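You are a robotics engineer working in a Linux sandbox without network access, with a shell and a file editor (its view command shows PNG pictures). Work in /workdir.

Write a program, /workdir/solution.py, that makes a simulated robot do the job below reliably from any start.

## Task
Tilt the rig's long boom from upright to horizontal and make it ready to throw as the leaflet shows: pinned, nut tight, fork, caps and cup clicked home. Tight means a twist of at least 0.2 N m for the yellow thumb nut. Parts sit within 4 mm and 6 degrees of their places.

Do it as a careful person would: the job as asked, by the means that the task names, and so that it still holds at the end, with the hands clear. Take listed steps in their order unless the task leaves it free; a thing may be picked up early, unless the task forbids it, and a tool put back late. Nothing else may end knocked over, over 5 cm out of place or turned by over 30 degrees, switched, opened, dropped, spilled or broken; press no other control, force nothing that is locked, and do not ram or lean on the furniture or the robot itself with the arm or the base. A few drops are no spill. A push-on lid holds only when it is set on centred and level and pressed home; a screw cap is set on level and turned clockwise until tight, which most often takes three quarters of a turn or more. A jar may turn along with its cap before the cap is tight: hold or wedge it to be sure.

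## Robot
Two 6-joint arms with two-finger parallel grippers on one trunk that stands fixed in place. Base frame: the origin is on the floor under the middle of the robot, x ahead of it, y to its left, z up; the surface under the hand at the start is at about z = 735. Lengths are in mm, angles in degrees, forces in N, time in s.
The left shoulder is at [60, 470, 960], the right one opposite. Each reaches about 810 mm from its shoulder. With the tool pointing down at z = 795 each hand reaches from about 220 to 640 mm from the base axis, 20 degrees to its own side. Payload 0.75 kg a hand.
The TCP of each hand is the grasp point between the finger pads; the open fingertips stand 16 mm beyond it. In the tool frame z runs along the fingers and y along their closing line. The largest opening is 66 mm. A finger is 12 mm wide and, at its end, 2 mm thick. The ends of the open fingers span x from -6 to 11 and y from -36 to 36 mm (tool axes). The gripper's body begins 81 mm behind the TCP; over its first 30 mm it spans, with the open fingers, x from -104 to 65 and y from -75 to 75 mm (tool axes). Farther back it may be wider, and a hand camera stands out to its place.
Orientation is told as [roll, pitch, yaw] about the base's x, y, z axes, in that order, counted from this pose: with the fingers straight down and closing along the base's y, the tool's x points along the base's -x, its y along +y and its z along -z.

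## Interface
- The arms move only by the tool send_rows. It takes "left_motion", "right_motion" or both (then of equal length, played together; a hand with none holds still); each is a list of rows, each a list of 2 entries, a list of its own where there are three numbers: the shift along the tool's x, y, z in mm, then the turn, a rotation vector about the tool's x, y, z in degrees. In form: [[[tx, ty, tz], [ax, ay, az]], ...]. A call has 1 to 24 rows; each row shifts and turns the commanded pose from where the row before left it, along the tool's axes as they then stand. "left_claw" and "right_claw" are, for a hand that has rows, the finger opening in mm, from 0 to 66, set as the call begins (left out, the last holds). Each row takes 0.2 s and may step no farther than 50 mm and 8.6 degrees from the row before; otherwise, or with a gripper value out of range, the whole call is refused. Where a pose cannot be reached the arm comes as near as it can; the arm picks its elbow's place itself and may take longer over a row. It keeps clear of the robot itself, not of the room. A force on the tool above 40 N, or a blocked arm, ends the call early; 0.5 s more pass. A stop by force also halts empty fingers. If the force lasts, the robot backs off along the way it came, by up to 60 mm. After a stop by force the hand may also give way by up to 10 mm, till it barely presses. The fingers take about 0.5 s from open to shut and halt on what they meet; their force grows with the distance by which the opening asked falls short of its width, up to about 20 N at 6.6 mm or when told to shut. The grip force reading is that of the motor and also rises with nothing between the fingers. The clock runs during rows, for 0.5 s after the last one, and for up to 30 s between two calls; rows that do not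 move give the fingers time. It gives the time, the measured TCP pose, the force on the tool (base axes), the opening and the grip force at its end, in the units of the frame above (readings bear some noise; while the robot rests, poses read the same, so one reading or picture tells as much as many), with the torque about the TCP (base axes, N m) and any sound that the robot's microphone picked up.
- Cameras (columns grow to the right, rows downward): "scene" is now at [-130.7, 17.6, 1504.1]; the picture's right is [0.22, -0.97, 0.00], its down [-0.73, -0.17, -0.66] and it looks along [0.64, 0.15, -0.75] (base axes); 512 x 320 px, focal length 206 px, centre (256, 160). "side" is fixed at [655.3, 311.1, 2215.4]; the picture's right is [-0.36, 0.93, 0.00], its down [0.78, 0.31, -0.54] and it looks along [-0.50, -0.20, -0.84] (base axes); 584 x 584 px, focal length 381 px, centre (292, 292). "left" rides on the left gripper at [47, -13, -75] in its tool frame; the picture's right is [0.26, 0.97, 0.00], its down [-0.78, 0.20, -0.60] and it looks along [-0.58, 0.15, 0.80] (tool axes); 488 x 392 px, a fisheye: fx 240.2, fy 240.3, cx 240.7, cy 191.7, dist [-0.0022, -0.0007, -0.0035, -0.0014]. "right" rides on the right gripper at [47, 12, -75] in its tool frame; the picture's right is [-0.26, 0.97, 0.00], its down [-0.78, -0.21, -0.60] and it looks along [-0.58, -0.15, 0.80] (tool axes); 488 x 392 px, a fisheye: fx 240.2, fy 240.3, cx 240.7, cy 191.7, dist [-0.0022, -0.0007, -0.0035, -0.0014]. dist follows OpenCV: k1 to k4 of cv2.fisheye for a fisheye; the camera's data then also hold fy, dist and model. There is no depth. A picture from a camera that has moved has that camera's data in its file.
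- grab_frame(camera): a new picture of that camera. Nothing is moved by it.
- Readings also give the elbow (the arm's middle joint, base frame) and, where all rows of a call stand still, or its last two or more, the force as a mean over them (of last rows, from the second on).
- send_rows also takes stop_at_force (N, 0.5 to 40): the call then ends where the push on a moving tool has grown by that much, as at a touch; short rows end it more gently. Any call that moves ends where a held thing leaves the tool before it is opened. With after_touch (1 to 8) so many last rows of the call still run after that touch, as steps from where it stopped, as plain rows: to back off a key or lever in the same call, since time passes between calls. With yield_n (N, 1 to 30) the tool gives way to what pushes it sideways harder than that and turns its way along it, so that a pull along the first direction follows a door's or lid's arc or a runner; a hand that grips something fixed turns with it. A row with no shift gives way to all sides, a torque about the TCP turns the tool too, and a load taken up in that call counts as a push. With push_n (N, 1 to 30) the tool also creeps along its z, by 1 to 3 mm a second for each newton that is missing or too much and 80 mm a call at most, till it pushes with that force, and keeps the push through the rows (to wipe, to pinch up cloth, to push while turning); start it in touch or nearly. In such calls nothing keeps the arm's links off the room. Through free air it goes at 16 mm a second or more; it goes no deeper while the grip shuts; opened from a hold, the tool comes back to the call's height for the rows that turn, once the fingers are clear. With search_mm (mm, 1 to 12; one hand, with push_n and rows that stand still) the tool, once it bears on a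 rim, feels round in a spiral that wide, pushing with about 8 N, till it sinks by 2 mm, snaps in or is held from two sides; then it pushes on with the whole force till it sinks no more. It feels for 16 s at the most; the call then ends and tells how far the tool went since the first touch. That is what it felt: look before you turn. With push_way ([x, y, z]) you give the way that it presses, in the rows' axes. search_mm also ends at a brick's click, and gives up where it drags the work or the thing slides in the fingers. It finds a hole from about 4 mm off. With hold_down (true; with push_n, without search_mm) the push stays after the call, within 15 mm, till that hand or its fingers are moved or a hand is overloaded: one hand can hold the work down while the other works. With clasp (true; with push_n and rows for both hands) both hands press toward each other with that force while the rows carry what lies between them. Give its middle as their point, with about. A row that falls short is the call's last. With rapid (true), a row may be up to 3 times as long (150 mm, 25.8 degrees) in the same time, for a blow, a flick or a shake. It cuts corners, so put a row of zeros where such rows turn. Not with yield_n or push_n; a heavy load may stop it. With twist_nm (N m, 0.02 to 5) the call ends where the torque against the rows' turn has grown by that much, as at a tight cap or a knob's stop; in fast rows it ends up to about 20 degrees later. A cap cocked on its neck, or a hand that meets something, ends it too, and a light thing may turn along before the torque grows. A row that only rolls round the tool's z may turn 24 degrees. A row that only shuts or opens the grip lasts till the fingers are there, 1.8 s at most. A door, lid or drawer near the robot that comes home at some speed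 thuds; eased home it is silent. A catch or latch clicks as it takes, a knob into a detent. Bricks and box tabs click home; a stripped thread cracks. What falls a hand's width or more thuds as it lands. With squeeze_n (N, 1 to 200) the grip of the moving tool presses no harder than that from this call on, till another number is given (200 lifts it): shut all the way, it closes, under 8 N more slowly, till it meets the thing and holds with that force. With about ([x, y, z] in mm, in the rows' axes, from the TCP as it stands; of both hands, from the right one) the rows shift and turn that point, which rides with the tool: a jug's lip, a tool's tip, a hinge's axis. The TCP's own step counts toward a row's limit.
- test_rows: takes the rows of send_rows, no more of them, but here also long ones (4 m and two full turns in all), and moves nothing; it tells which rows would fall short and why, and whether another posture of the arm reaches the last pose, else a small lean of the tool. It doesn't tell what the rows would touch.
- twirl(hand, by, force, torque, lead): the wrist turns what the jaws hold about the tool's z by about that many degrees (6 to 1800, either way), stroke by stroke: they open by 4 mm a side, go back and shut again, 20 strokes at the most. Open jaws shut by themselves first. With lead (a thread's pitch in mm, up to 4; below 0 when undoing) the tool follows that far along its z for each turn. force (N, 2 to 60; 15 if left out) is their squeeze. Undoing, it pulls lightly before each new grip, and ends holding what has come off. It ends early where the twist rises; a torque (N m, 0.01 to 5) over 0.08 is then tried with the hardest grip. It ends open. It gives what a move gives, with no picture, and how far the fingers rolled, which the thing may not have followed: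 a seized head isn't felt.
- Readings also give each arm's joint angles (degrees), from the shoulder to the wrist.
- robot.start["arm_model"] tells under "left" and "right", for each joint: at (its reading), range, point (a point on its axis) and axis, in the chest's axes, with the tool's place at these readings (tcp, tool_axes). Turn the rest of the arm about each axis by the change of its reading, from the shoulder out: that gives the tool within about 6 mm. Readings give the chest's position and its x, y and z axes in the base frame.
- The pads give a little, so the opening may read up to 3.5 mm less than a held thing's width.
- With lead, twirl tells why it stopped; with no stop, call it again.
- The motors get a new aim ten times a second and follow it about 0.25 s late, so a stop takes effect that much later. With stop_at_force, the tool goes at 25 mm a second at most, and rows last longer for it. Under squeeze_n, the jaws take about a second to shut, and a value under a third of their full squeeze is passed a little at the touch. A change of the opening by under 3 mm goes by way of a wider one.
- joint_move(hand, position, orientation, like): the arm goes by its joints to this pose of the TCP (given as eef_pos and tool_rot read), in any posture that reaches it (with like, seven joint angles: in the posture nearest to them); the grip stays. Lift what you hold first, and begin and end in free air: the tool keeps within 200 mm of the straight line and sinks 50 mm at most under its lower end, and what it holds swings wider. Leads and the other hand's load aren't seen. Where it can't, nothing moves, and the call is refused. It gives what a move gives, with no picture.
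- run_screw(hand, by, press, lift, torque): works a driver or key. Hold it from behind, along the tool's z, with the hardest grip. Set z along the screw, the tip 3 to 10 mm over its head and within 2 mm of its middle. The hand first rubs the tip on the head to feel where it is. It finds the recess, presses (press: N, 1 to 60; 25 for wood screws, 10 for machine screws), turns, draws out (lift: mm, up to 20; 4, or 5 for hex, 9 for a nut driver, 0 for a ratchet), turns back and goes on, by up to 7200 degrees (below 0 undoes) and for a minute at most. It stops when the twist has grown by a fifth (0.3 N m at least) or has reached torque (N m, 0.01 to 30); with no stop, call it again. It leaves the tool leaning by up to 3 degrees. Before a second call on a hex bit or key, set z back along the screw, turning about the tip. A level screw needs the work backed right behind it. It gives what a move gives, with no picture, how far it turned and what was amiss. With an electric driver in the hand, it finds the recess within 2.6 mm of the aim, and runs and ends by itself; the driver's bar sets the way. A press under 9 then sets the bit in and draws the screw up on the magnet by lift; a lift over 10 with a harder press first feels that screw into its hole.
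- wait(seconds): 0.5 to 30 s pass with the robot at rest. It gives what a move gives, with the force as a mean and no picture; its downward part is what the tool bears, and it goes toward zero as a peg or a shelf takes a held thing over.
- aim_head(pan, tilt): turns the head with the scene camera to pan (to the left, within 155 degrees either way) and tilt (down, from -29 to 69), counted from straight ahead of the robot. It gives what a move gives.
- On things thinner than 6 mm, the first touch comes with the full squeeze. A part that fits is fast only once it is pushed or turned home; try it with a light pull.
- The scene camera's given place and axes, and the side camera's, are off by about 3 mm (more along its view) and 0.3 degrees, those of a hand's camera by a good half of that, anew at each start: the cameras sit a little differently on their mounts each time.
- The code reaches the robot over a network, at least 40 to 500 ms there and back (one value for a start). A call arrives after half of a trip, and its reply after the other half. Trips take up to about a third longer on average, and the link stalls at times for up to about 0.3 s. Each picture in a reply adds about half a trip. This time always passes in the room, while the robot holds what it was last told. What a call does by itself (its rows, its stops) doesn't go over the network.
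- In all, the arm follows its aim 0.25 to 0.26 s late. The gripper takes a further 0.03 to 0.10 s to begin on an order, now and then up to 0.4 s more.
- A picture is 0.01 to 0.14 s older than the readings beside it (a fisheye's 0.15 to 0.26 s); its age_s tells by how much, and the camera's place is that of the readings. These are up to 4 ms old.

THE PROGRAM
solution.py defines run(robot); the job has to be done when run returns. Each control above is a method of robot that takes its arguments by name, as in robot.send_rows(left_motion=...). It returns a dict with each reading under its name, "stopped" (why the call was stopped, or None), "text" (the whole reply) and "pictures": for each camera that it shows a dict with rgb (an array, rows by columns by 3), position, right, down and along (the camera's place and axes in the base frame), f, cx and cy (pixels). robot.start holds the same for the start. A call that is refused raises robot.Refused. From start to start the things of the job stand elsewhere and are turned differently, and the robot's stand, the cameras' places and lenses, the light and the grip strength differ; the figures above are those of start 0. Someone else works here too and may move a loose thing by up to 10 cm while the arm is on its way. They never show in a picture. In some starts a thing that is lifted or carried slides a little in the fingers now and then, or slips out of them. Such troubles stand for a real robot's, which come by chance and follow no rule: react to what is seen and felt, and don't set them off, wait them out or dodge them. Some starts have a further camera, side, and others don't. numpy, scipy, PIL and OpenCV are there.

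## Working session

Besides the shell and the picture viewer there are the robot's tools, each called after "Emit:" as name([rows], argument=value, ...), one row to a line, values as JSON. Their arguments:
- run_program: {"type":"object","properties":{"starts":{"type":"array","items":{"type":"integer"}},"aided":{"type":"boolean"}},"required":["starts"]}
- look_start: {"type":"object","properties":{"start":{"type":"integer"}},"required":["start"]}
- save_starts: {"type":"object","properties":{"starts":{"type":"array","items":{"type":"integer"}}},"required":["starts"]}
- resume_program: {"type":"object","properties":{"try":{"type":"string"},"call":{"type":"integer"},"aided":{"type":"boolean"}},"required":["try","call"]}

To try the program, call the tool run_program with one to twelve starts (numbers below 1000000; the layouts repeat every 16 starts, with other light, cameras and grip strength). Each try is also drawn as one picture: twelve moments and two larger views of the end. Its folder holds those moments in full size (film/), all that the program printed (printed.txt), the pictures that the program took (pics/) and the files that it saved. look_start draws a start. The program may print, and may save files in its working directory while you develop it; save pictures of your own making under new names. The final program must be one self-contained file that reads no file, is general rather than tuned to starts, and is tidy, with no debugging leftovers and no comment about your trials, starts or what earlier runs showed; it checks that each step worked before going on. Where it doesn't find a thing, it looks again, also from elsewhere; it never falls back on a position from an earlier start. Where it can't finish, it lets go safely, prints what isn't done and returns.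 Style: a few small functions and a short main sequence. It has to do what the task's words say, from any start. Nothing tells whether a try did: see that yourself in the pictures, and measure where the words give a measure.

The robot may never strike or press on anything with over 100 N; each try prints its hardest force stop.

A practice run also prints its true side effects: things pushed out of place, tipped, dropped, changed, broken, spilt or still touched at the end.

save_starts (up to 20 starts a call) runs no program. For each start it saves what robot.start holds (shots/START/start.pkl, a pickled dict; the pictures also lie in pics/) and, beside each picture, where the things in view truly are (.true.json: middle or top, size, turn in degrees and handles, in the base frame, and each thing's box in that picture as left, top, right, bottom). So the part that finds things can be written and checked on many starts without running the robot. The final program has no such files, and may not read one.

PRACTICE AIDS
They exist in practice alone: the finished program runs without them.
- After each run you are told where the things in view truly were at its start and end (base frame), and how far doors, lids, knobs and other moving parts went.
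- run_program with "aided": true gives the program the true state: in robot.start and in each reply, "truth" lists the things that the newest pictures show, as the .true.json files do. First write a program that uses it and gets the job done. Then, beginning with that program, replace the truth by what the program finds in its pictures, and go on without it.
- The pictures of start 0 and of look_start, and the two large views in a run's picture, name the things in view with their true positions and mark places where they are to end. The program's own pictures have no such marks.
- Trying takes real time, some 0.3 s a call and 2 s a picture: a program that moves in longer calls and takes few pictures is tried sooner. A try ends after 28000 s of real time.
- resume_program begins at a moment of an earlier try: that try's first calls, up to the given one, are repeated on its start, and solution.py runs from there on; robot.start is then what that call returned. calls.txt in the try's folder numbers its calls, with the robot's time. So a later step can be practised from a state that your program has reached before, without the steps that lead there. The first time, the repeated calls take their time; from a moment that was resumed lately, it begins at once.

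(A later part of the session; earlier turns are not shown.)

```bash
cd /workdir; cat w/src/h_work.py | head -420
```

```text
from g_plan import *


# ---------------------------------------------------------------- handling a part

SLIDES = np.array(list(itertools.product(np.arange(-18, 19, 1.5), [0], np.arange(-18, 19, 1.5), [0], range(-24, 25, 4), [0])))


def nearest(poses, T):
    """That of the poses which is turned least from T."""
    return poses[np.einsum("nij,ij->n", poses[:, :3, :3], T[:3, :3]).argmax()]


def around(world, T, reach=90):
    """The loose parts near a pose."""
    return [part for part in world.loose() if part.pose is not None and np.linalg.norm(part.middle() - T[:3, 3]) < part.shape.size + reach]


def reach_for(world, arm, part, hold, tool, spare=20):
    """Bring the open fingers round a part, looking on the way."""
    opening = min(part.holds[1][hold] + spare, 66)
    go(world, arm, arm.angles(tool @ shift(z=-50)), opening)
    for back in (22, 8):
        if part not in look(world, arm, around(world, tool), part) and not part.fixed:
            part.lose()
            raise Trouble(f"the {part.name} is not where it was")
        before, tool = tool, nearest(part.pose @ part.twins @ part.holds[0][hold], tool)
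        if np.linalg.norm(untwist(inv(before) @ tool) / [8, 8, 8, 15, 15, 15]) > 1:
            raise Trouble(f"the {part.name} has moved")
        path = arm.line(tool @ shift(z=-back))
        if world.room(arm, arm.angles(tool), opening, [part], table=False) < -0.5:
            raise Trouble(f"there is no room round the {part.name}")
        arm.move(path)
    if not arm.glide(tool, PADS[:3, 3], tool[:3, 2], [(0, 1.2, 3)]):
        arm.relax()


def grip(arm, part, width):
    """Shut the fingers on a part."""
    arm.send([arm.command] * 5, claw=0)
    if not width - 5 < arm.opening < width + 3:
        let_go(arm, width + 12 - arm.opening)
        part.tumbled = True
        raise Trouble(f"the {part.name} is not between the fingers")


def let_go(arm, spare=12, back=45):
    """Open the fingers and draw them back."""
    arm.load = 0.0
    arm.relax()
    if arm.held:
        arm.held.pose, arm.held = arm.tool() @ arm.in_hand, None
    arm.send([arm.command] * 4, claw=np.clip(arm.opening + spare, 0, 66))
    arm.withdraw(-back * arm.tool()[:3, 2])


def square(part, in_hand, hold):
    """The part's pose in the hand once the pads have centred it and lie flat on it."""
    twin = nearest(np.linalg.inv(part.twins @ part.holds[0][hold]), in_hand)
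    x = untwist(inv(PADS) @ in_hand @ inv(twin) @ PADS)
    return PADS @ twist(x * [1, 0, 1, 0, 1, 0]) @ inv(PADS) @ twin


def slides(view, shape, T, pads):
    """Slides along the pads, best first, that lay a shape at pose T on the picture's edges. Both poses are in the camera's frame."""
    trace = Trace(view, shape, T, reach=0)
    if trace.weight.sum() < 1:
        return []
    points, way = few([trace], [inv(pads) @ T], 120)
    slid = points @ np.swapaxes(spin(1, SLIDES[:, 4]), 1, 2) + SLIDES[:, None, :3]
    scores = agreement(view, edge_maps(view, 2), slid @ pads[:3, :3].T + pads[:3, 3], way) * (1 - np.linalg.norm(SLIDES, axis=1) / 80)
    return SLIDES[peaks(scores, SLIDES / [5, 1, 5, 1, 12, 1], 7)]


def feel(arm):
    """Find in the last picture how the held part sits between the fingers, where it may have slid."""
    view, back, shape = copy.copy(arm.view), inv(arm.lens()), arm.held.shape
    view.fingers = view.fingers[:1]
    view.__dict__.pop("free", None)
    slid = lambda x, start: PADS @ twist(x) @ inv(PADS) @ start

    def fitted(start, spreads, reaches):
        T = slid(fit([(view, shape, lambda x: back @ slid(x, start), lambda x: [])], spreads, reaches=reaches)[0], start)
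        covered = view.outline(shape, view.pose @ back @ T) & view.free
        return judge(view, shape, view.pose @ back @ T, [])[2], np.sum(view.tint(shape.colour)[covered] - 0.5), T

    firm = fitted(arm.gripped, (1.2, 0.5, 1.2, 1.5, 2, 1.5), (8, 5, 3, 2))
    starts = [arm.in_hand] + [slid(x, arm.gripped) for x in slides(view, shape, back @ arm.gripped, back @ PADS)]
    others = [fitted(start, (4, 0.5, 4, 1.5, 8, 1.5), (10, 6, 3, 2)) for start in starts]
    likelier = [one for one in others if one[0] > 1.25 * firm[0] + 3 and one[1] > firm[1]]
    arm.in_hand = max(likelier, key=lambda one: one[0] + one[1] / 30, default=firm)[2]
    arm.aimed()
    return firm, others


def refit(world, arm, part, T, spreads):
    """The pose near T that a part on the rig has in the last picture, how well that bears it out, and the edges it explains."""
    view, back = arm.view, inv(arm.view.pose)
    blockers = world.blockers(view.pose, carry(T, part.shape.middle), part.shape.size, [part])
    x = fit([(view, part.shape, lambda x: back @ T @ twist(x), lambda x: blockers)], spreads, reaches=(8, 5, 3, 2))[0]
    return (T @ twist(x), *judge(view, part.shape, T @ twist(x), blockers))


def pick(world, arm, part, hold, tool):
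    reach_for(world, arm, part, hold, tool)
    grip(arm, part, part.holds[1][hold])
    arm.in_hand = arm.gripped = square(part, inv(arm.tool()) @ part.pose, hold)
    arm.held, arm.hold, arm.load, arm.stops = part, hold, part.mass, 0
    arm.move(arm.line(moved(arm.tool(), Z * 30)))


def aim(arm, T, tool):
    """The pose of the tool, near this one, that gives the held part the pose T."""
    return nearest(T @ arm.held.twins @ inv(arm.in_hand), tool)


def laying(world, arm, T, planned):
    """The tool's pose that lays the held part at pose T. One that has turned too far in the fingers is let down on its edge."""
    tool = aim(arm, T, planned)
    a, turned = arm.angles(tool), np.linalg.norm(untwist(inv(planned) @ tool)[3:])
    if np.isfinite(strain(a)) and world.room(arm, a, arm.opening + 12, [arm.held], table=turned > 12) > (3 if turned > 12 else -3):
        return tool
    return moved(planned, Z * (TABLE - carry(planned @ arm.in_hand, arm.held.shape.points)[:, 2].min()))


def set_down(world, arm, T, planned):
    """Lay the held part on the table at this pose."""
    part = arm.held
    go(world, arm, arm.angles(moved(laying(world, arm, T, planned), Z * 30)))
    look(world, arm, around(world, T))
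    feel(arm)
    tool = laying(world, arm, T, planned)
    arm.move(arm.line(moved(tool, Z * 22)))
    arm.move(arm.line(moved(tool, Z * 8)))
    arm.glide(tool, PADS[:3, 3], -Z, [(-2, 3, 3)])
    let_go(arm)
    part.pose, part.tumbled = T, part.pose[2, 2] < 0.9
    if part not in look(world, arm, [part], part):
        part.lose(tumbled=True)


def put_aside(world, arm):
    """Set the held part down on a handy spot."""
    part, plans = arm.held, []
    for T in itertools.islice(bare_spots(world, part, [arm]), 300):
        site = Site(world, arm, part, T, spare=12)
        cost = common_hold(part, [site], extra=np.where(np.arange(len(site.costs)) == arm.hold, 0, np.inf))[1]
        if cost < np.inf:
            plans.append((cost, site))
        if len(plans) == 8:
            break
    if not plans:
        raise Trouble(f"there is no place for the {part.name}")
    site = min(plans, key=lambda plan: plan[0])[1]
    set_down(world, arm, site.pose, site.tool(arm.hold))


def pass_on(world, part, plan):
    _, hold, start, goal = plan
    pick(world, start.arm, part, hold, start.tool(hold))
    set_down(world, start.arm, goal.pose, goal.tool(hold))


def find(world, part):
    survey(world, [part], part.last)
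    if part.pose is not None:
        survey(world, [part], merit=0.45, looks=2)
    if part.pose is None:
        raise Trouble(f"the {part.name} is not to be seen")


def fetch(world, part):
    """Take a part in a hold that serves at its seat, by way of the table where need be. Returns the arm and the tool's pose there."""
    for moves in range(4):
        find(world, part)
        seats = seat_sites(world, part)
        cost, hold, start, goal = direct(part, part.pose, seats)
        plan = relay(world, part, seats) if cost > 2.5 + moves else (np.inf,)
        if hold is not None and cost < plan[0] + 1:
            pick(world, start.arm, part, hold, start.tool(hold))
            return start.arm, goal.tool(hold)
        if plan[0] < np.inf:
            pass_on(world, part, plan)
        else:
            make_room(world, part)
    raise Trouble(f"there is no way to hold the {part.name}")


def make_room(world, part):
    """Move away the loose part that is most in this one's way. Where only the rig is, make do with a crooked hold."""
    def cost_without(others):
        without = copy.copy(world)
        without.things = [thing for thing in world.things if thing not in others]
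        return min(common_hold(part, [Site(without, arm, part, part.pose)])[1] for arm in world.arms)

    def rank(other):
        return min(cost_without([other]), 20) + (np.linalg.norm(other.middle() - part.middle()) - other.shape.size) / 30

    others = [other for other in around(world, part.pose, 200) if other is not part]
    for other in sorted(others, key=rank) if cost_without(others) < np.inf else ():
        plan = relay(world, other, seat_sites(world.foreseen(other), other), [part])
        if plan[0] < np.inf:
            return pass_on(world, other, plan)
    if part.holds[2].max() >= ASKEW:
        raise Trouble(f"the {part.name} is out of reach")
    part.allow_askew()


# ---------------------------------------------------------------- fitting a part to the rig

def sight_boom(world, arm):
    """Find in the last picture whether the boom is tilted as far as believed, and if not, how far."""
    back = inv(arm.view.pose)

    def explained(tilt):
        local = back @ world.boom_at(tilt)
        trace = Trace(arm.view, world.boom.shape, local, [(thing.shape, back @ thing.pose, 0) for thing in (world.rig, world.parts[0])], 2)
        return (trace.share(local) - 0.3) * trace.weight.sum()

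    tilt = max(np.arange(0, 60, 0.5), key=explained)
    if abs(tilt - world.tilt) > 1.5 and explained(tilt) > max(explained(world.tilt), 0) + 8:
        world.set_boom(tilt)


def sight_extension(world, arm):
    """Find in the last picture how the extension lies within its play on the boom."""
    extension = world.parts[2]
    seat = world.seat(extension)[0]
    seen = refit(world, arm, extension, seat, (0.7, 0.7, 1.5, 2, 1, 1.5))[0]
    level = seat @ turn(Z * untwist(inv(seat) @ seen)[5])
    extension.pose = moved(level, (carry(seen, PEG + 8 * Z) - carry(level, PEG + 8 * Z)) * [1, 1, 0])


def line_up(world, arm, tool):
    """Hold the part just before its seat, true to the way in and with the joints set going that way. Returns the tool's pose at home."""
    part = arm.held
    for tried in range(4):
        look(world, arm)
        feel(arm)
        if part.name == "cup":
            sight_extension(world, arm)
        if part.name == "pin":
            sight_boom(world, arm)
            if world.tilt > 1.5:
                raise Trouble("the boom is not down")
        seat, way, length = world.seat(part)
        tool = aim(arm, seat, tool)
        if min(world.room(arm, arm.angles(moved(tool, -way * back)), arm.opening, [part], table=False) for back in (0, length + 22)) < -0.5:
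            raise Trouble(f"the {part.name} has slid too far in the fingers")
        miss = arm.miss(tool, carry(arm.in_hand, part.nose))
        if tried and np.linalg.norm(untwist(inv(arm.tool()) @ tool)[3:]) < 1.3 + 0.3 * tried and np.linalg.norm(np.cross(miss, way)) < 2 + tried:
            break
        arm.move(arm.line(moved(tool, -way * (length + 22))))
        arm.move(arm.line(moved(tool, -way * (length + 10))))
    return tool


def lead_in(world, arm, tool):
    """Slide the lined-up part into its seat till it is home, or all but its click. Returns whether it got there."""
    part, snaps, (_, way, length) = arm.held, arm.snaps, world.seat(arm.held)
    nose = carry(arm.in_hand, part.nose)
    if part.name == "ball":
        arm.glide(tool, nose, way, [(2.5, 1, 2)], 4)
        return arm.miss(tool, nose) @ way < 8
    if part.name == "cup":
        arm.glide(tool, nose, way, [(length + 1.5, 0.45, 3), (length - 1.5, 0.6, 1.5)], 6)
        if arm.snaps > snaps or (arm.miss(tool, nose) @ way < length + 1 and arm.press(way)):
            return True
        arm.relax()
        return arm.miss(tool, nose) @ way < length / 2
    if arm.glide(tool, nose, way, [(length + 1.5, 0.45, 3), (length - 3.5, 0.6, 1.5)]):
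        miss, short = arm.miss(tool, nose), 2 if part.name in CLICKING else 0.8
        if arm.snaps > snaps or arm.glide(moved(tool, way * (miss @ way) - miss), nose, way, [(short, 3, 4)], 10 if part.name == "extension" else 7):
            return True
    if part.name in ("fork", "disc") and not arm.seek(way):
        return arm.snaps > snaps
    return arm.miss(tool, nose) @ way < (2.8 if part.name in ("fork", "pin", "extension", "disc") else 1.5)


def insert(world, arm, tool):
    """Bring the held part home in its seat. Where it meets the rim, draw back, look again and aim a little aside."""
    part, snaps, pops, (_, way, length) = arm.held, arm.snaps, arm.pops, world.seat(arm.held)
    for tried in range(9):
        aside = between(Z, way)[:3, :3] @ spin(2, 137.5 * tried) @ X * 0.55 * np.sqrt(tried)
        tool = line_up(world, arm, tool)
        with contextlib.suppress(Trouble):
            if lead_in(world, arm, moved(tool, aside)):
                if part.name in ("fork", "cap") and arm.snaps == snaps:
                    arm.press(way)
                return
        if arm.snaps > snaps or arm.lost_hold():
            return
        arm.withdraw(-way * (length + 16 - arm.miss(tool, carry(arm.in_hand, part.nose)) @ way))
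        arm.anchor()
        if arm.pops > pops or (part.name == "pin" and world.tilt > 0.9):
            break
    raise Trouble(f"the {part.name} does not go in")


def check(world, arm, part, least):
    """Look whether a part sits at its seat."""
    look(world, arm)
    _, quality, shown, _ = refit(world, arm, part, part.pose, (0.7, 0.7, 1, 2, 1, 1))
    if quality < least and shown > 0.3:
        part.lose(tumbled=True)
        raise Trouble(f"the {part.name} is not on the rig")


def grip_on_rig(world, arm, part, width):
    try:
        grip(arm, part, width)
    except Trouble:
        if part in world.parts:
            check(world, arm, part, 0.4)
        raise


@contextlib.contextmanager
def holding(world, part, arms, lift=0.0):
    """For a while, one of these arms has something on the rig between its fingers, which have room to go down by lift."""
    sites = [Site(world, arm, part, part.pose, -lift * Z, 16) for arm in arms]
    hold, _, site = min(((*common_hold(part, [site], 20, leanings(part)), site) for site in sites), key=lambda plan: plan[1])
    if hold is None:
        raise Trouble(f"the {part.name} on the rig is out of reach")
    reach_for(world, site.arm, part, hold, site.tool(hold), 16)
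    grip_on_rig(world, site.arm, part, part.holds[1][hold])
    try:
        yield site.arm
    finally:
        let_go(site.arm, 16)


@contextlib.contextmanager
def staying(arm):
    """For a while, this arm stays where it is, and the other keeps clear of it."""
    arm.body.pose = arm.tool()
    try:
        yield
    finally:
        arm.body.pose = None


@contextlib.contextmanager
def clamped(world, arm):
    """For a while, the other arm clamps the inner cap to the boom: a push at the extension's far end would prise it off."""
    helper, clamp = world.arms[arm.sign < 0], joint()
    clamp.pose = world.boom.pose @ shift(0, -148, 12)
    arm.body.pose = arm.tool()
    try:
        with holding(world, clamp, [helper]):
            arm.body.pose = None
            helper.relax()
            with staying(helper):
                yield
    finally:
        with staying(arm):
            park(world, helper)


def steadied(world, arm, part):
    return clamped(world, arm) if part.name == "cup" else contextlib.nullcontext()


# ---------------------------------------------------------------- the leaflet's steps

def mount(world, part):
    """Fetch a part and fit it. Its click, or else a look, tells that it is home."""
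    arm, tool = fetch(world, part)
    snaps, (seat, way, length) = arm.snaps, world.seat(part)
    go(world, arm, arm.angles(moved(aim(arm, seat, tool), -way * (length + 20))))
    with steadied(world, arm, part):
        insert(world, arm, tool)
        lost = arm.lost_hold()
        arm.held, part.pose, part.fixed = None, world.seat(part)[0], True
        let_go(arm)
    if part.name in ("cap", "cup") or part is world.parts[8]:
        world.set_boom(PLAY[part.name == "disc"])
    if arm.snaps == snaps:
        check(world, arm, part, 0.6 if lost else 0.2)
    elif part.name == "cap":
        look(world, arm)
        sight_extension(world, arm)


def pinch(world, cap):
    """Squeeze a cap onto its peg from above and below, so that nothing bends; the boom's play takes up the rest."""
    spot = joint()
    spot.pose = world.boom_at(np.mean(PLAY)) @ inv(world.boom.pose) @ cap.pose @ shift(z=-4)
    with holding(world, spot, world.arms) as arm:
        arm.call("wait", seconds=1)


def press_cup(world, cup):
    arm = seat_sites(world, cup)[0].arm
    park(world, arm)
    with clamped(world, arm), holding(world, cup, [arm], 5):
        arm.press(-Z)


def press_fork(world, fork):
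    with holding(world, fork, world.arms, 3) as arm:
        arm.press(-Z)


def click_home(world):
    """Press the parts on the rig that should click, in turn, till no click is missing or each has had its turns."""
    fork, _, _, *caps, cup = world.parts[:6]
    for part in [*caps, cup, *caps, fork] * 2:
        if part.fixed and world.unsnapped() > 0:
            {"cap": pinch, "cup": press_cup, "fork": press_fork}[part.name](world, part)
    world.silent += max(world.unsnapped(), 0)


def lower_boom(world):
    boom, plans = world.boom, []
    for arm in world.arms:
        sites = [Site(world, arm, boom, world.boom_at(tilt), 0 * Z) for tilt in np.linspace(world.tilt, 0, 4)]
        plans.append((*common_hold(boom, sites, 30), arm))
    hold, _, arm = min(plans, key=lambda plan: plan[1])
    if hold is None:
```

```bash
cd /workdir; sed -n 420,540p w/src/h_work.py; cat w/src/e_world.py
```

```text
    if hold is None:
        raise Trouble("the boom is out of reach")
    reach_for(world, arm, boom, hold, boom.pose @ boom.holds[0][hold])
    grip(arm, boom, boom.holds[1][hold])
    held, tilts = inv(boom.pose) @ arm.tool(), np.linspace(world.tilt, 0, 21)
    with contextlib.suppress(Trouble):
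        for stretch in np.split(tilts[1:], 4):
            arm.follow([arm.angles(world.boom_at(tilt) @ held) for tilt in stretch], 10)
        arm.glide(moved(world.boom_at(0) @ held, -3 * Z), PADS[:3, 3], -Z, [(0, 3, 2)])
    world.set_boom(min(tilts, key=lambda tilt: np.linalg.norm(arm.miss(world.boom_at(tilt) @ held, PADS[:3, 3]))))
    let_go(arm, 18)
    sight_boom(world, inspect(world, carry(world.rig.pose, world.rig.shape.points[::12] * [1, 1, 0] + 100 * Z), world.arms))


def astride(arm, nut):
    """The tool's pose for turning the nut: on its axis, clear of the discs, with the wrist wound right back."""
    T = nut.pose @ shift(z=22.5) @ turn(X * 180)
    return arm.tool(np.r_[arm.angles(T)[:5], -150]) @ shift(x=-2)


def tighten(world):
    """Turn the nut down its thread, stroke by stroke, till in a fresh grip it resists with more than the twist asked for."""
    nut = world.parts[9]
    seat, way, _ = world.seat(nut)
    nut.pose = moved(seat, way * THREAD)
    arm = min(world.arms, key=lambda arm: strain(arm.angles(astride(arm, nut))))
    for _ in range(12):
        go(world, arm, arm.angles(moved(astride(arm, nut), -way * 27)), 42)
        look(world, arm)
        tool = astride(arm, nut)
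        for back in (16, 7):
            arm.move(arm.line(moved(tool, -way * back)))
        arm.glide(tool, PADS[:3, 3], way, [(0, 1.2, 3)])
        grip_on_rig(world, arm, nut, 25)
        with contextlib.suppress(Trouble):
            arm.relax(3 * way)
            world.tight = arm.wring() > 0.26
            if not world.tight:
                arm.send(np.linspace(arm.command, np.r_[arm.command[:5], 150], 38), twist_nm=0.35)
                arm.glide(moved(arm.tool(), way * (arm.miss(tool, PADS[:3, 3]) @ way)), PADS[:3, 3], way, [(1.5, 3, 2)], 4)
        arm.adrift = True
        let_go(arm, 16, 25)
        if world.tight:
            return
    raise Trouble("the nut does not get tight")


def bring_forward(world, part):
    """Move a part to the front if the lowered boom would put it out of reach."""
    find(world, part)
    later = world.foreseen(part)
    seats = seat_sites(later, part)
    cost = direct(part, part.pose, seats)[0]
    if cost > 3:
        now, cost = relay(world, part, seats), min(cost - 1, relay(later, part, seats)[0])
        if now[0] + 1 < cost:
            pass_on(world, part, now)
        elif cost == np.inf:
            make_room(world, part)
            raise Trouble(f"the {part.name} was hemmed in")


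def unfinished(world):
    """What is still to do, in the leaflet's order: a name, the step and its arguments."""
    steps = [(not part.fixed, f"fit the {part.name}", mount, part) for part in world.parts]
    steps.insert(1, (world.tilt > 0.9 and not world.parts[1].fixed, "lower the boom", lower_boom))
    steps.insert(-1, (not world.tight, "tighten the nut", tighten))
    steps.insert(0, (world.unsnapped() > 0, "click every part home", click_home))
    return [tuple(step) for undone, *step in steps if undone]


def empty_hands(world):
    """Set down what a hand holds, or let go of it where it has slipped away or is stuck."""
    for arm in world.arms:
        if arm.held and (arm.lost_hold() or arm.stops > 2):
            part = arm.held
            let_go(arm)
            part.lose(tumbled=True)
        elif arm.held:
            put_aside(world, arm)


def attempt(world, step, *things):
    """Try a step, beginning with empty hands. Returns whether it went without a mishap."""
    try:
        empty_hands(world)
        step(world, *things)
    except (Trouble, ValueError, cv2.error) as trouble:
        print(f"Mishap: {trouble}.")
        return False
    return True


def stand_back(world):
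    for arm in world.arms:
        park(world, arm)


def run(robot):
    try:
        world = begin(robot)
    except Trouble as trouble:
        print(f"Nothing is done: {trouble}.")
        return
    for part in world.parts[1:]:
        any(attempt(world, bring_forward, part) for _ in range(7))
    tries = collections.Counter()
    while (steps := unfinished(world)) and tries[steps[0]] < 10:
        tries[steps[0]] += 1
        attempt(world, *steps[0][1:])
    any(attempt(world, stand_back) for _ in range(3))
    print("Not done: " + ", ".join(name for name, *_ in steps) + "." if steps else "The boom is ready to throw.")
    if world.silent:
        print(f"Clicks not heard, though the parts were pressed home again: {world.silent}.")
from d_arm import *


# ---------------------------------------------------------------- what stands on the table

CLEAR = 0.15  # the merit of a clear sighting
CLICKING = ("fork", "cap", "cup")
PLAY = (-0.15, 1.05)  # the tilts between which the pinned boom can swing
PEG = (0, -135.5, 10.1)  # the foot of the cup's peg on the extension
THREAD = 6.5  # how far the nut screws down


class World:
    """The rig, its surroundings and the parts, as far as they have been found."""

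    def __init__(self, arms):
        self.rig, self.boom = Thing("rig", rig_shape()), boom()
        self.holder, self.leaflet = Thing("holder", holder_shape()), Thing("leaflet", leaflet_shape())
        self.stand = Thing("stand", Shape().box((120, 185), (-700, 700), (760, 835), drawn=False))
        self.stand.pose = SAME
        self.parts = kit()
        self.things = self.parts + [self.boom, self.rig, self.holder, self.leaflet, self.stand] + [arm.body for arm in arms]
        self.arms, self.rng = arms, np.random.default_rng(0)
        self.tilt, self.zone, self.range, self.tight, self.silent = 55.0, None, 590.0, False, 0

    def set_boom(self, tilt):
        tilt = np.clip(tilt, *PLAY) if self.parts[1].fixed else tilt
        for part in self.parts[2:]:
            if part.fixed:
                part.pose = self.boom_at(tilt) @ inv(self.boom.pose) @ part.pose
        self.tilt, self.boom.pose = tilt, self.boom_at(tilt)

    def boom_at(self, tilt):
        return self.rig.pose @ shift(z=100) @ turn(X * -tilt)

    def seat(self, part):
        """A part's pose on the rig, the way it goes in, and how far it goes from first touch to home."""
        fork, _, extension, _, _, cup = self.parts[:6]
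        k = sum(other.fixed for other in self.parts if other.name == part.name and other is not part)
        host, place, length = {
            "fork": (self.rig, (0, -100, 11), 11), "pin": (fork, (-26.4, 0, 100.4), 40), "extension": (self.boom, (0, -148, 5.9), 18.4),
            "cap": (self.boom, (0, -148 - 36 * k, 16), 8.3), "cup": (extension, PEG, 7.9), "ball": (cup, (0, 0, 40.6), 10),
            "disc": (self.boom, (0, 65, 9 + 11.9 * k), 48.2 - 11.9 * k), "nut": (self.boom, (0, 65, 44.7 + THREAD), 12.5 - THREAD)}[part.name]
        return host.pose @ pose(place), host.pose[:3, :3] @ (X if part.name == "pin" else -Z), length

    def foreseen(self, part):
        """The world as it will be when this part's turn comes."""
        later, earlier = copy.copy(self), self.parts[:self.parts.index(part)]
        later.things = [copy.copy(thing) if thing is self.boom or thing in earlier else thing for thing in self.things]
        *later.parts, later.boom = later.things[:len(self.parts) + 1]
        later.set_boom(0)
        for other in later.parts[:len(earlier)]:
            if not other.fixed:
                other.pose, other.fixed = later.seat(other)[0], True
        return later

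    def known(self, but=()):
        held = [arm.held for arm in self.arms]
        return [thing for thing in self.things if thing.pose is not None and thing not in but and thing not in held]

    def sure(self, but=()):
        return [thing for thing in self.known(but) if thing.fixed or thing.merit > 0.02]

    def taken(self, part, T):
        """Whether another part of its kind is at this pose already."""
        return any(other.name == part.name and np.linalg.norm(other.middle() - carry(T, part.shape.middle)) < part.shape.size
                   for other in self.known([part]))

    def loose(self):
        return [part for part in self.parts if not part.fixed and all(part is not arm.held for arm in self.arms)]

    def unsnapped(self):
        """How many of the parts on the rig that click home have not been heard to, or have been heard to pop out."""
        heard = sum(arm.snaps - arm.pops for arm in self.arms)
        return sum(part.fixed and part.name in CLICKING for part in self.parts) - heard - self.silent

    def ceiling(self):
        """How high the table counts: as high as the fork while that has not been seen clearly."""
        return TABLE + max([0] + [100 for part in self.loose() if part.name == "fork" and part.merit < CLEAR])

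    def blockers(self, camera, point, size, but=()):
        """The things that may hide what lies within size of a point, with their poses in the camera's frame."""
        eye, back = camera[:3, 3], inv(camera)
        sight = np.linspace(eye, point, 30)
        spare = size + np.linalg.norm(point - eye) / 58
        return [(thing.shape, back @ thing.pose, -0.3) for thing in self.sure(but)
                if thing.shape.gap(carry(inv(thing.pose), sight)).min() < spare]

    def gap(self, shape, T, but=(), enough=25.0, table=True):
        """How far a shape at pose T is from the table and the things on it."""
        least, middle = min(enough, (shape.points @ T[2, :3]).min() + T[2, 3] - TABLE if table else enough), carry(T, shape.middle)
        for thing in self.known(but):
            if np.linalg.norm(thing.middle() - middle) < shape.size + thing.shape.size + least:
                least = min(least, apart(shape, thing.shape, inv(T) @ thing.pose, max(least, 0)))
        return least

    def room(self, arm, a, opening, but=(), enough=25.0, table=True):
        """How far the arm at this posture, with what it holds, is from everything else."""
        T, joints, hand = arm.tool(a), chain(arm.shoulder, a)[1], hand_shape(arm.sign, round(opening))
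        least = self.gap(hand, T, but, enough, False)
        if table:
            least = min(least, (hand.points @ T[2, :3]).min() + T[2, 3] - self.ceiling())
        if arm.held and arm.held not in but:
            least = self.gap(arm.held.shape, T @ arm.in_hand, but, least, table)
        fore = np.linspace(joints[2], joints[3], 10)
        tall = [thing.shape.gap(carry(inv(thing.pose), fore)).min() - 38 for thing in self.known(but) if thing.shape.size > 100]
        return min([least] + tall)

    def ground(self, point):
        """The height of what bears a thing at this place."""
        on = [thing.shape.gap(carry(inv(thing.pose), [[*point[:2], TABLE + 4]]))[0] < 0
              for thing in (self.rig, self.holder) if thing.pose is not None]
        return TABLE + 8 * any(on)

    def in_zone(self, points, margin=0.0):
        """Which points lie over the working part of the table."""
        return (points[..., :2] @ self.zone[:, :2].T + self.zone[:, 2]).max(axis=-1) < -margin


def clear(world, arm, path, opening, margin, grace):
    """Whether the arm keeps this margin along a path; for some stations near its ends, what the ends leave."""
    ends = [min(margin, world.room(arm, a, opening) - 2) for a in (path[0], path[-1])]
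    stations = []
    for a, b in zip(path, path[1:]):
        stations += list(np.linspace(a, b, int(np.abs(b - a) @ [9, 9, 7, 3, 4, 2] / 16) + 2)[1:])
    for k in np.random.default_rng(0).permutation(len(stations)):
        need = min(margin, ends[0] + 2 * max(k - grace, 0), ends[1] + 2 * max(len(stations) - 1 - k - grace, 0))
        if world.room(arm, stations[k], opening, enough=need + 1) < need:
            return False
    return True


def route(world, arm, goal, opening):
    """Postures that lead to the goal through free air."""
    rng, start = np.random.default_rng(1), arm.a
    raised = [[a] + [arm.angles(moved(T, d)) for d in (Z * 50, Z * 110, Z * 180, (-70, 0, 50), (-110, 0, 130), -50 * T[:3, 2])]
              for a, T in ((start, arm.tool()), (goal, arm.tool(goal)))]
    paths = [[start, a, b, goal] for a in raised[0] for b in raised[1]]
    for _ in range(150):
        a, b = (ends[rng.integers(7)] for ends in raised)
        paths.append([start, a, a + (b - a) * rng.random(6) + rng.normal(size=6) * [12, 14, 14, 15, 15, 15] - [0, 15, 0, 0, 0, 0], b, goal])
    paths = [np.array(path) for path in paths if np.all(np.isfinite(strain(np.array([a for a in path if a is not start]))))]
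    paths.sort(key=lambda path: np.sum(np.linalg.norm(np.diff(path, axis=0) * [2, 2, 2, 1, 1, 0.7], axis=1)))
    for (margin, grace), path in itertools.product(((24, 0), (24, 7), (12, 7), (5, 12)), paths):
        path = path[np.r_[True, np.abs(np.diff(path, axis=0)).max(axis=1) > 0]]
        if len(path) > 1 and clear(world, arm, path, opening, margin, grace):
            return path[1:]
    raise Trouble(f"no free way for the {arm.side} arm")
```

```bash
cd /workdir; cat w/src/b_models.py; cat w/wrapper.py w/hook.py w/tr.sh
```

```text
from a_geom import *


# ---------------------------------------------------------------- the kit and the hands
# The rig's frame lies on the table under the pivot, and the boom's at the pivot; the long arm points along -y.
# A colour is (log red / green, log blue / green) in a picture balanced on the table's wood.

WOOD, BLACK, GREY, WHITE = (0.18, -0.29), (0.06, -0.1), (0.04, -0.07), (0.04, -0.11)
PINK, YELLOW = (0.46, 0.16), (0.2, -0.95)
GLARE = {PINK: (0.2, 0.02), YELLOW: (0.12, -0.45)}  # how a glossy face looks where it mirrors the light
SAME = np.eye(4)
SPECK = Shape().box((-2, 2), (-2, 2), (-2, 2), drawn=False)
PAD = 4.2  # the middle of the finger pads, along the tool's x
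PADS = shift(PAD, 0, 11)
ASKEW = 3  # the cost of a crooked hold, which serves only to get a part out of a corner


def rig_shape():
    s = Shape().box((-41.8, 41.8), (-184.9, 75), (0, 8), 0.5, corner=2)
    s.holes([(x, 50 - 10 * k, 8) for x in (-34, 34) for k in range(22)], Z, 2.35)
    for x, y in itertools.product((-30, 30), (65, -175)):
        s.circle(np.array([x, y, 9.5]), Z, 3.65, 0.5)
    s.box((-16.3, 16.3), (-112.3, -87.7), (7, 22), 1)
    for g in (-1, 1):
        s.line((g * 8.3, -104.3, 22), (g * 8.3, -95.7, 22), Z, -g * X, mark=1)
        s.line((-7.3, -100 + g * 5.3, 22), (7.3, -100 + g * 5.3, 22), Z, -g * Y, mark=1)
    for g in (-1, 1):
        s.box((g * 13.9, g * 22.1), (-6.2, 6.2), (7, 114), 0.8, corner=5)
        s.box((g * 13, g * 22), (-55, 55), (8, 21), drawn=False)
        for h in (-1, 1):
            foot, top = np.array([0, h * 40, 13.1]), np.array([0, h * 6, 71.5])
            s.box((g * 22, g * 30.1), (-4.9, 4.9), (-5, 72.6), 0.8, moved(between(Z, top - foot), foot), corner=5)
    return s.rod((-13, 0, 100), (13, 0, 100), 10, drawn=False)


def boom_shape():
    s = Shape().box((-8, 8), (-192.8, 82), (-5.9, 5.9), 0.8, corner=3)
    for g in (-1, 1):
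        s.holes([(g * 8, 10 * k - 0.4, 0) for k in range(-18, 8)], g * X, 2.4)
    for y in (-148, -184):
        s.rod((0, y, 5.9), (0, y, 24.3), 2.75, (None, 0.5))
    return s.rod((0, 65, 5.9), (0, 65, 9), 12).rod((0, 65, 9), (0, 65, 57.2), 3.75, (None, 0.3))


def holder_shape():
    s = Shape().box((-29, 29), (-72, 69), (0, 8), 0.5).box((-16, 16), (-53, -29), (8, 23), 0.8)
    return s.rod((0, 32, 8), (0, 32, 12), 17, (None, 0.3)).holes([(0, 32, 12)], Z, 14)


def leaflet_shape():
    s = Shape().hull([(x, y, z) for x, z in ((0, 0), (132, 267), (193, 0)) for y in (-210, 210)])
    foot, top, front = np.array([0, 210, 1]), np.array([66, 210, 133]), unit((-2, 0, 1))
    for g in (-1, 1):
        s.line(foot * [1, g, 1], top * [1, g, 1], front, unit(g * Y - 3 * front))
    return s.line(foot * [1, -1, 1], foot, front, unit(-Z - 3 * front))


def fork_shape():
    s = Shape((-0.38, -0.16)).box((-7.7, 7.7), (-4.8, 4.8), (0, 11.5), 0.5).box((-9, 9), (-9.05, 9.05), (10.6, 83.9), 0.8)
    for g in (-1, 1):
        s.holes([(g * 9, 0, 19.7 + 10 * k) for k in range(5)], g * X, 2.35)
    for g in (-1, 1):
        s.box((g * 9.1, g * 16.4), (-9.05, 9.05), (69.8, 111), 1.2)
        s.holes([(g * 16.4, 0, 100.4)], g * X, 3.1).holes([(g * 9.1, 0, 100.4)], -g * X, 3.1)
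    return s


def pin_shape():
    s = Shape((0.76, -0.2)).box((-10, 10), (-9, 9), (-9, 9), 3)
    return s.rod((10, 0, 0), (47.3, 0, 0), 2.85, (None, None)).ball((47.3, 0, 0), 2.85)


def extension_shape():
    s = Shape(WHITE).box((-8.8, 8.8), (-148, 9.3), (0, 10.1), 0.6, corner=4)
    for z, normal in ((10.1, Z), (0, -Z)):
        s.holes([(0, 0, z), (0, -36, z)], normal, 3.25).holes([(0, -51.2 - 10 * k, z) for k in range(8)], normal, 2.55)
    return s.rod((0, -135.5, 10.1), (0, -135.5, 18), 2.9, (None, 0.5))


def round_shape(colour, radius, height, bevel, bore=None):
    s = Shape(colour).rod((0, 0, 0), (0, 0, height), radius, bevel)
    return s.holes([(0, 0, height)], Z, bore) if bore else s


def finger_edges(opening):
    """The fingers' sharp edges in the tool's frame."""
    s = Shape().hull(np.vstack([np.eye(3), -np.ones(3)]) - 300 * Z)
    far, near, tip = np.array([-1.2, -0.1, 16.4]), np.array([8.2, 3.2, 16.4]), np.array([10, 0, 16.4])
    lines = [(far, (-27.4, 7.2, -56), 0.03, 0.85, (-0.1, -1, 0.1), (-1, 0, 0.35)),
             (near, (18.8, 25.6, -36), 0.03, 0.8, (1, 0, 0.16), (0, 1, 0.4)), (far, tip, 0.1, 0.9, -Y, Z)]
    for g, (a, b, begin, end, one, other) in itertools.product((-1, 1), lines):
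        mirror = np.array([1, g, 1])
        s.line(*((a + (b - a) * t + Y * opening / 2) * mirror for t in (begin, end)), unit(one) * mirror, unit(other) * mirror)
    return s


def add_fingers(s, opening):
    blade = [(x, y, 16) for x in (-1, 10) for y in (0, 2.5)] + [(19, 5, -36), (19, 25.6, -36)]
    blade += [(x, y, -56) for x in (-27.4, 19) for y in (7.2, 25.6)]
    root = [(x, y, z) for x, z in ((18, -36), (25, -43), (28, -50), (27, -58), (22, -81), (-26, -81), (-27, -56)) for y in (6.5, 25.6)]
    for g, corners in itertools.product((-1, 1), (blade, root)):
        s.hull((corners + Y * opening / 2) * [1, g, 1])
    return s


@functools.lru_cache(None)
def finger_shape(opening):
    """What the hand hides from its own camera."""
    return add_fingers(Shape(), opening).box((-60, -30), (-300, 300), (-111, -54), drawn=False)


@functools.lru_cache(None)
def hand_shape(sign, opening):
    s = add_fingers(Shape(), opening)
    for box in (((-24, 26), (-75, 75), (-111, -78)), ((-105, -20), (-25, 25), (-136, -98)),
                ((20, 66), (0, 26 * sign), (-100, -70)), ((-32, 32), (-32, 32), (-225, -111))):
        s.box(*box, drawn=False)
    return s


class Thing:
    """Something on the table. A part also has ways to rest, turns that leave it alike, and places to grip it.

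    A grip is a point, the closing line, the width there and a cost. The nose is the point that enters its seat first,
    and the pitch is the step from one hole of a row to the next.
    """

    def __init__(self, name, shape, rests=(SAME,), twins=(SAME,), grips=(), mass=0.02, nose=(0, 0, 0), pitch=(0, 0, 0)):
        self.name, self.shape, self.mass, self.nose, self.pitch = name, shape, mass, np.array(nose, float), pitch
        self.twins, self.grips, self.round = np.array(twins), grips, len(twins) > 4
        self.rests = [moved(T, -Z * carry(T, shape.points)[:, 2].min()) for T in rests]
        self.pose, self.fixed, self.merit, self.last, self.tumbled = None, shape.colour is None, 0.0, None, False

    def middle(self):
        return carry(self.pose, self.shape.middle)

    def odds(self, T):
        """How likely it is to rest this way. A round part stays upright till it has tumbled."""
        if T[2, 2] > 0.9:
            return 1.0
        upright = self.pose is not None and self.pose[2, 2] > 0.9 and self.merit > 0.3
        return 0.87 if not self.round else 0.4 if not self.tumbled else 0.6 if upright else 0.87

    def lose(self, tumbled=False):
        """Keep only where it was last."""
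        self.tumbled |= tumbled
        if self.pose is not None:
            self.last, self.pose, self.fixed, self.merit = self.middle(), None, False, 0.0

    def holds(self):
        """Every way to hold it: the tool's poses in its frame, the widths and the costs."""
        found = []
        for (point, line, width, cost), a, (depth, shallow) in itertools.product(
                self.grips, range(0, 360, 15), ((11, 0), (7, 0.1), (4.5, 0.3), (3, 0.9))):
            T = pose(point) @ between(Y, line) @ turn(Y * a) @ shift(-PAD, 0, depth - 16)
            if min(apart(hand_shape(sign, round(width) + 4), self.shape, inv(T), 2) for sign in (-1, 1)) > 0.5:
                found.append((T, width, cost + shallow))
        return [np.array(column) for column in zip(*found)]

    def allow_askew(self):
        """Add holds that are shallow, off the middle and turned, as far as the fingertips still close on it."""
        rng, found = np.random.default_rng(0), list(zip(*self.holds))
        for T, width, cost in found * (3 if self.round else 16):
            T = T @ PADS @ twist(rng.uniform((0, -6, -6, -20, 0, -20), (0, 6, 0, 20, 0, 20)) * rng.integers(2, size=6)) @ inv(PADS)
            if self.shape.gap(carry(T, [(PAD, 0, 14)]))[0] < -1:
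                found.append((T, width + 2, cost + ASKEW))
        self.holds = [np.array(column) for column in zip(*found)]


def boom():
    return Thing("boom", boom_shape(), grips=[((0, -y, 0), g * line, width, (170 - y) / 200) for y in (60, 130, 166) for g in (-1, 1)
                                              for line, width in ((X, 16), (Z, 11.8))])


def joint():
    """The boom with the extension and a cap on it, as something to pinch from below and above."""
    return Thing("joint", SPECK, twins=[turn(Y * a) for a in (0, -10, 10)], grips=[((-3, 0, 0), g * Z, 36, 0) for g in (-1, 1)])


def kit():
    """The loose parts, in the leaflet's order."""
    spun = [turn(Z * a) for a in range(0, 360, 15)]
    side, over = turn(X * 90), turn(X * 180)
    fork = Thing("fork", fork_shape(), (SAME, side, turn(Y * 82.8)), (SAME, turn(Z * 180)), mass=0.04, pitch=10 * Z, grips=[
        ((0, 0, 77), Y, 18, 0), ((0, 0, 55), Y, 18, 0), ((0, 0, 52), X, 18, 0), ((0, 0, 80), X, 33, 0.1), ((0, 0, 101), X, 33, 0.5)])
    pin = Thing("pin", pin_shape(), (SAME, turn(Y * -90)), [turn(X * a) for a in range(0, 360, 90)], [((-1, 0, 0), Y, 18, 0)], nose=(50, 0, 0))
    extension = Thing("extension", extension_shape(), (SAME, turn(Y * 90), turn(Y * -90), turn(X * -3.1) @ turn(Y * 180)),
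                      nose=(0, -18, 0), pitch=10 * Y,
                      grips=[((0, y, z), g * X, 17.6, cost) for y, cost in ((-18, 0.8), (-45, 0), (-70, 0.3), (-100, 1.5))
                             for z in (6, 8) for g in (-1, 1)])
    cap = round_shape(BLACK, 7.4, 14, (0.3, 1.7))
    caps = [Thing("cap", cap, (SAME, side), spun, [((0, 0, 8), Y, 15, 0)]) for _ in range(2)]
    cup = round_shape(PINK, 23, 24, (0.5, 0.5), 20).holes([(0, 0, 9.8)], Z, 3.35)
    cup = Thing("cup", cup, (SAME, over, side), spun, [((0, 0, 14), Y, 46, 0)])
    disc = round_shape(GREY, 25, 11.9, (0.7, 0.7), 4.75)
    discs = [Thing("disc", disc, (SAME,), spun, [((0, 0, 7), Y, 50, 0), ((0, 0, 8.5), Y, 50, 0.6)], 0.15) for _ in range(3)]
    nut = round_shape(YELLOW, 12.5, 15, (0.8, 0.8), 6.15).holes([(0, 0, 14.1)], Z, 4.2)
    nut = Thing("nut", nut, (SAME, side), spun, [((0, 0, 9), Y, 25, 0)])
    ball = Thing("ball", Shape((0.6, -0.74)).ball((0, 0, 0), 26), (SAME,), spun, [((0, 0, 0), Y, 52, 0)])
    return [fork, pin, extension, *caps, cup, *discs, nut, ball]
import sys; sys.path[:0]=['/workdir/w','/workdir/w/src']
from hook import *
import h_work as S
standard(S)
def run(robot):
    robot=Log(robot)
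    try: S.run(robot)
    finally: robot.save(); say('cpu %.0f'%time.process_time())
"debug hooks: wrap functions of the src modules"
import sys,time,pickle,copy,os,re,traceback
sys.path[:0]=['/workdir/w','/workdir/w/src']
import numpy as np, cv2
from dev import Log
MODS=[]
def wrap(name,after=None,before=None):
    mods=[m for n,m in sys.modules.items() if re.match(r'[a-z]_[a-z]+$',n) and hasattr(m,name) and '/w/src' in getattr(m,'__file__','')]
    f=getattr(mods[0],name)
    def g(*a,**k):
        t=time.time(); c=before(*a,**k) if before else None
        r=f(*a,**k)
        if after: after(r,time.time()-t,c,*a,**k)
        return r
    for m in mods: setattr(m,name,g)
OUT=[None]
def say(*a):
    if OUT[0] is None: OUT[0]=open('trace.txt','a')
    print(*a,file=OUT[0],flush=True)
N=[0]; WORLD=[None]
def overlay(world,arm,tag='',view=None):
    import f_see as S
    from mod1 import draw
    from PIL import Image
    v=view or arm.view; B=S.inv(v.pose); N[0]+=1; f=v.fingers
    items=[(t.shape,B@t.pose,[(o.shape,B@o.pose,-.3) for o in world.known([t,world.stand])]) for t in world.known([world.stand])]
    im=(255*(np.clip(v.rgb,0,255)/255)**.8).astype(np.uint8); im=cv2.resize(im,None,fx=2,fy=2,interpolation=cv2.INTER_CUBIC)
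    def dots(sh,T,bl,col):
        for u in S.Trace(v,sh,T,bl,0).pixels: cv2.circle(im,tuple(np.round(((u+.5)*2-.5)*8).astype(int)),5,col,-1,cv2.LINE_AA,3)
    for sh,T,bl in items: dots(sh,T,bl,(0,255,0))
    if arm and arm.held:
        v.fingers=f[:1]; dots(arm.held.shape,S.inv(arm.lens())@arm.in_hand,[],(0,255,255)); v.fingers=f
    Image.fromarray(im[::-1,::-1] if v.dist is not None else im).save(f'o{N[0]:03d}.jpg',quality=88); return N[0]
import h_work as _S
ARMK=('error','doubt','way','trim','load','a','command','mount','in_hand','gripped','sightings','opening','adrift','hold','snaps','pops')
def checkpoint(name,world,extra=None,quiet=False):
    R=world.arms[0].robot; n=len(R.log)-1+R.__dict__.get('offset',0)
    st=dict(things=[(t.pose,t.fixed,t.merit) for t in world.things],tumbled=[t.tumbled for t in world.things],tilt=world.tilt,zone=world.zone,call=n,extra=extra,
            arms=[({k:getattr(a,k,None) for k in ARMK},world.things.index(a.held) if a.held else None) for a in world.arms])
    pickle.dump(st,open(f'cp_{name}.pkl','wb'))
    if not quiet: say('== checkpoint',name,'call',n)
def start_no(): return int(re.search(r'start(\d+)',os.getcwd()).group(1))
def restore(robot,run,start,name):
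    st=pickle.load(open(f'/workdir/runs/{run:03d}_start{start}/cp_{name}.pkl','rb'))
    class R: Refused=Exception
    R.start=pickle.load(open(f'/workdir/shots/{start%16}/start.pkl','rb'))
    W=_S.World([_S.Arm(R,x) for x in ('left','right')])
    for t,(p,f,m) in zip(W.things,st['things']): t.pose,t.fixed,t.merit=p,f,m
    for t,x in zip(W.things,st.get('tumbled',())): t.tumbled=x
    W.tilt,W.zone=st['tilt'],st['zone']
    for a,(d,h) in zip(W.arms,st['arms']):
        a.__dict__.update(d); a.trim=a.trim if len(a.trim)==2 else a.trim[:0:-1]; a.robot=robot; a.held=None if h is None else W.things[h]
    if robot is not None: robot.offset=st['call']
    return W,st['extra']
def wrap_method(cls,name,after=None,before=None):
    f=getattr(cls,name)
    def g(*a,**k):
        t=time.time(); c=before(*a,**k) if before else None
        r=f(*a,**k)
        if after: after(r,time.time()-t,c,*a,**k)
        return r
    setattr(cls,name,g)
def notes(text): return [l for l in text.split('\n') if l and not l.startswith(('t:','left_','right_','chest','head','stops so far','left joints','right joints'))]
def standard(S):
    S.print=lambda *a: (say('!!!',*a),print(*a))
    from sv import true_parts
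    def looked(r,dt,c,world,arm,parts=(),afresh=None):
        tp=true_parts(start_no(),world); WORLD[0]=world
        say('look',arm.side,overlay(world,arm) if not arm.held else '','%.1fs'%dt,arm.a.round(),' '.join('%s%s %.2f:%.0f'%(p.name[:3],'*'*(p in r),p.merit,min([np.linalg.norm(p.middle()-q) for n,q,y in tp if n==p.name]+[999])) for p in parts if p.pose is not None))
    wrap('look',looked)
    wrap('locate',lambda r,dt,c,world,arm: checkpoint('v%d'%(N[0]+1),world,(arm.side,len(arm.robot.log)-1),True))
    wrap('locate',lambda r,dt,c,world,arm: say(' locate %.0f'%r,S.untwist(S.inv(c)@arm.view.pose).round(1),'tilt %.2f'%world.tilt),lambda world,arm:arm.view.pose.copy())
    wrap('feel',lambda r,dt,c,arm: say(' feel',overlay(WORLD[0],arm),S.untwist(S.inv(S.PADS)@arm.in_hand@S.inv(arm.gripped)@S.PADS).round(1),'%.0f/%.0f'%r[0][:2],'%.0f/%.0f'%max(x[:2] for x in r[1]),'SLID'*(arm.in_hand is not r[0][2])))
    wrap('refit',lambda r,dt,c,world,arm,part,T,*a: say(' refit',part.name,S.untwist(S.inv(T)@r[0]).round(1),'%.2f %.2f %.0f'%r[1:]))
    wrap('pick',None,lambda world,arm,part,hold,tool: say('pick',part.name,arm.side,S.untwist(part.holds[0][hold]).round(),arm.angles(tool).round()))
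    wrap('relay',lambda r,dt,c,world,part,*a: say('relay',part.name,'%.1f'%r[0],'%.0fs'%dt))
    def followed(r,dt,c,arm,path,step=40,*a,**k):
        T=arm.tool(path[-1]); rp=arm.reply
        say('   mv',(T[:3,3]-c[:3,3]).round(1),'miss',arm.miss(T,(4,0,12)).round(1),'dq',np.array2string(path[-1]-arm.a,precision=2),arm.way.astype(int),'F',rp[arm.side+'_wrist_force'],'o',arm.opening,*notes(arm.reply['text']))
    wrap_method(S.Arm,'follow',followed,lambda arm,*a,**k: arm.tool())
    G=[None]
    def glide0(arm,T,point,way,short,*a): G[0]=(T,point,way); say('  glide',short[0][0],arm.miss(T,point).round(1),'rot',S.untwist(S.inv(arm.tool())@T)[3:].round(1))
    wrap_method(S.Arm,'glide',lambda r,*a,**k: say('  glide ->',r),glide0)
    wrap_method(S.Arm,'nudge',lambda r,dt,c,arm,p,d,*a: say('    n',d.round(1),arm.miss(*G[0][:2]).round(1),'%.0f'%arm.borne(),*notes(arm.reply['text'])))
    PR=[None]
    def press0(arm,*a): PR[0]=arm.tool(); say('  press from',arm.miss(*G[0][:2]).round(1) if G[0] else '',arm.reply[arm.side+'_wrist_force'],arm.a.round(),arm.way); return arm.tool()[:3,3]
    def press1(r,dt,c,arm,*a): PR[0]=None; say('   pressed',r,(arm.tool()[:3,3]-c).round(1),arm.reply[arm.side+'_wrist_force'],'o',arm.opening)
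    wrap_method(S.Arm,'press',press1,press0)
    wrap_method(S.Arm,'send',lambda r,dt,c,arm,*a,**k: PR[0] is not None and say('    s',(-arm.miss(PR[0],(4,0,12))).round(1),np.round(arm.reply[arm.side+'_wrist_force']).astype(int),*notes(arm.reply['text'])))
    wrap_method(S.Arm,'relax',lambda r,dt,c,arm,*a: say('   relax',(arm.tool()[:3,3]-c).round(1),arm.reply[arm.side+'_wrist_force'],'o',arm.opening,*notes(arm.reply['text'])),lambda arm,*a:arm.tool()[:3,3])
    wrap_method(S.Arm,'seek',lambda r,dt,c,arm,*a: say('   seek',arm.miss(*G[0][:2]).round(1),'%.0fs'%(arm.reply['t']-c),arm.reply[arm.side+'_wrist_force'],*[l[:110] for l in notes(arm.reply['text'])]),lambda arm,*a: arm.reply['t'])
    wrap_method(S.Arm,'anchor',lambda r,dt,c,arm: say('   anchor',(arm.tool()[:3,3]-c).round(1),'REFUSED'*arm.adrift),lambda arm:arm.tool()[:3,3])
    def wrung(r,dt,c,arm):
        say('  wring %.2f'%r,'lag %.1f'%(arm.command-arm.a)[5],'j6 %.0f'%arm.a[5],'o',arm.opening,arm.reply[arm.side+'_wrist_force'],*notes(arm.reply['text']))
    wrap_method(S.Arm,'wring',wrung)
    def called(r,dt,c,arm,control,**k):
        if 'heard' in arm.reply['text']: say('  HEARD',arm.side,[l for l in arm.reply['text'].split('\n') if l.startswith('heard')],k.get(arm.side+'_claw'),arm.opening)
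        if arm.reply['stopped']: say('  STOP',arm.side,control,arm.a.round(),arm.reply[arm.side+'_wrist_force'],arm.reply[arm.side+'_wrist_torque'],arm.reply['stopped'][:130])
    wrap_method(S.Arm,'call',called)
    def tried(r,dt,c,world,step,*things):
        PR[0]=None
        if step is not S.bring_forward: checkpoint(step.__name__+''.join(str(world.parts.index(t)) for t in things),world,quiet=True)
        say('== end',r,'t %.0f'%max(a.reply['t'] for a in world.arms),'call',len(world.arms[0].robot.log)-1,'tilt %.1f'%world.tilt); world.arms[0].robot.save()
    wrap('attempt',tried,lambda world,step,*things: say('#####',step.__name__,*[t.name for t in things]))
    init=S.Trouble.__init__
    def troubled(self,*a): say('  TROUBLE',*a); init(self,*a)
    S.Trouble.__init__=troubled
    for n in ('reach_for','grip','line_up','lead_in','let_go','set_down','put_aside','pinch'):
        if hasattr(S,n): wrap(n,lambda r,dt,c,*a,n=n,**k: say('<',n,r if np.ndim(r)==0 else np.round(r,1) if np.ndim(r)==1 else '','%.0fs'%dt),lambda *a,n=n,**k: say('>',n))

def revisit(run,start,n):
    "the world as it was just after locating picture n, and the arm"
    W,(side,i)=restore(None,run,start,f'v{n}'); arm=W.arms[side=='right']
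    L=pickle.load(open(f'/workdir/runs/{run:03d}_start{start}/log.pkl','rb')); P=L[i][2]['pictures']
    if isinstance(P,str): P=pickle.load(open(f'/workdir/runs/{run:03d}_start{start}/{P}','rb'))
    arm.view=_S.View(P[side])
    for a in W.arms: a.aimed()
    return W,arm
#!/bin/bash
# tr.sh RUN START [from-pattern] : compact trace
f=$(printf "/workdir/runs/%03d_start%s/trace.txt" $1 $2)
sed -n "/${3:-.}/,/${4:-ZZZZ}/p" $f | grep -v '^ locate' | awk '/> reach_for/{skip=1} /< reach_for/{skip=0} !skip' | sed 's/ dq \[[^]]*\] \[[^]]*\]//; s/  */ /g; s/^ n \[[^]]*\] / n/' | awk '/^ [ns] ?\[/{printf "%s", $0; p=1; next} {if(p)print ""; p=0; print}' | grep -v '^> \|^< grip\|^< let_go\|^< line_up' | cut -c1-${W:-400}
```

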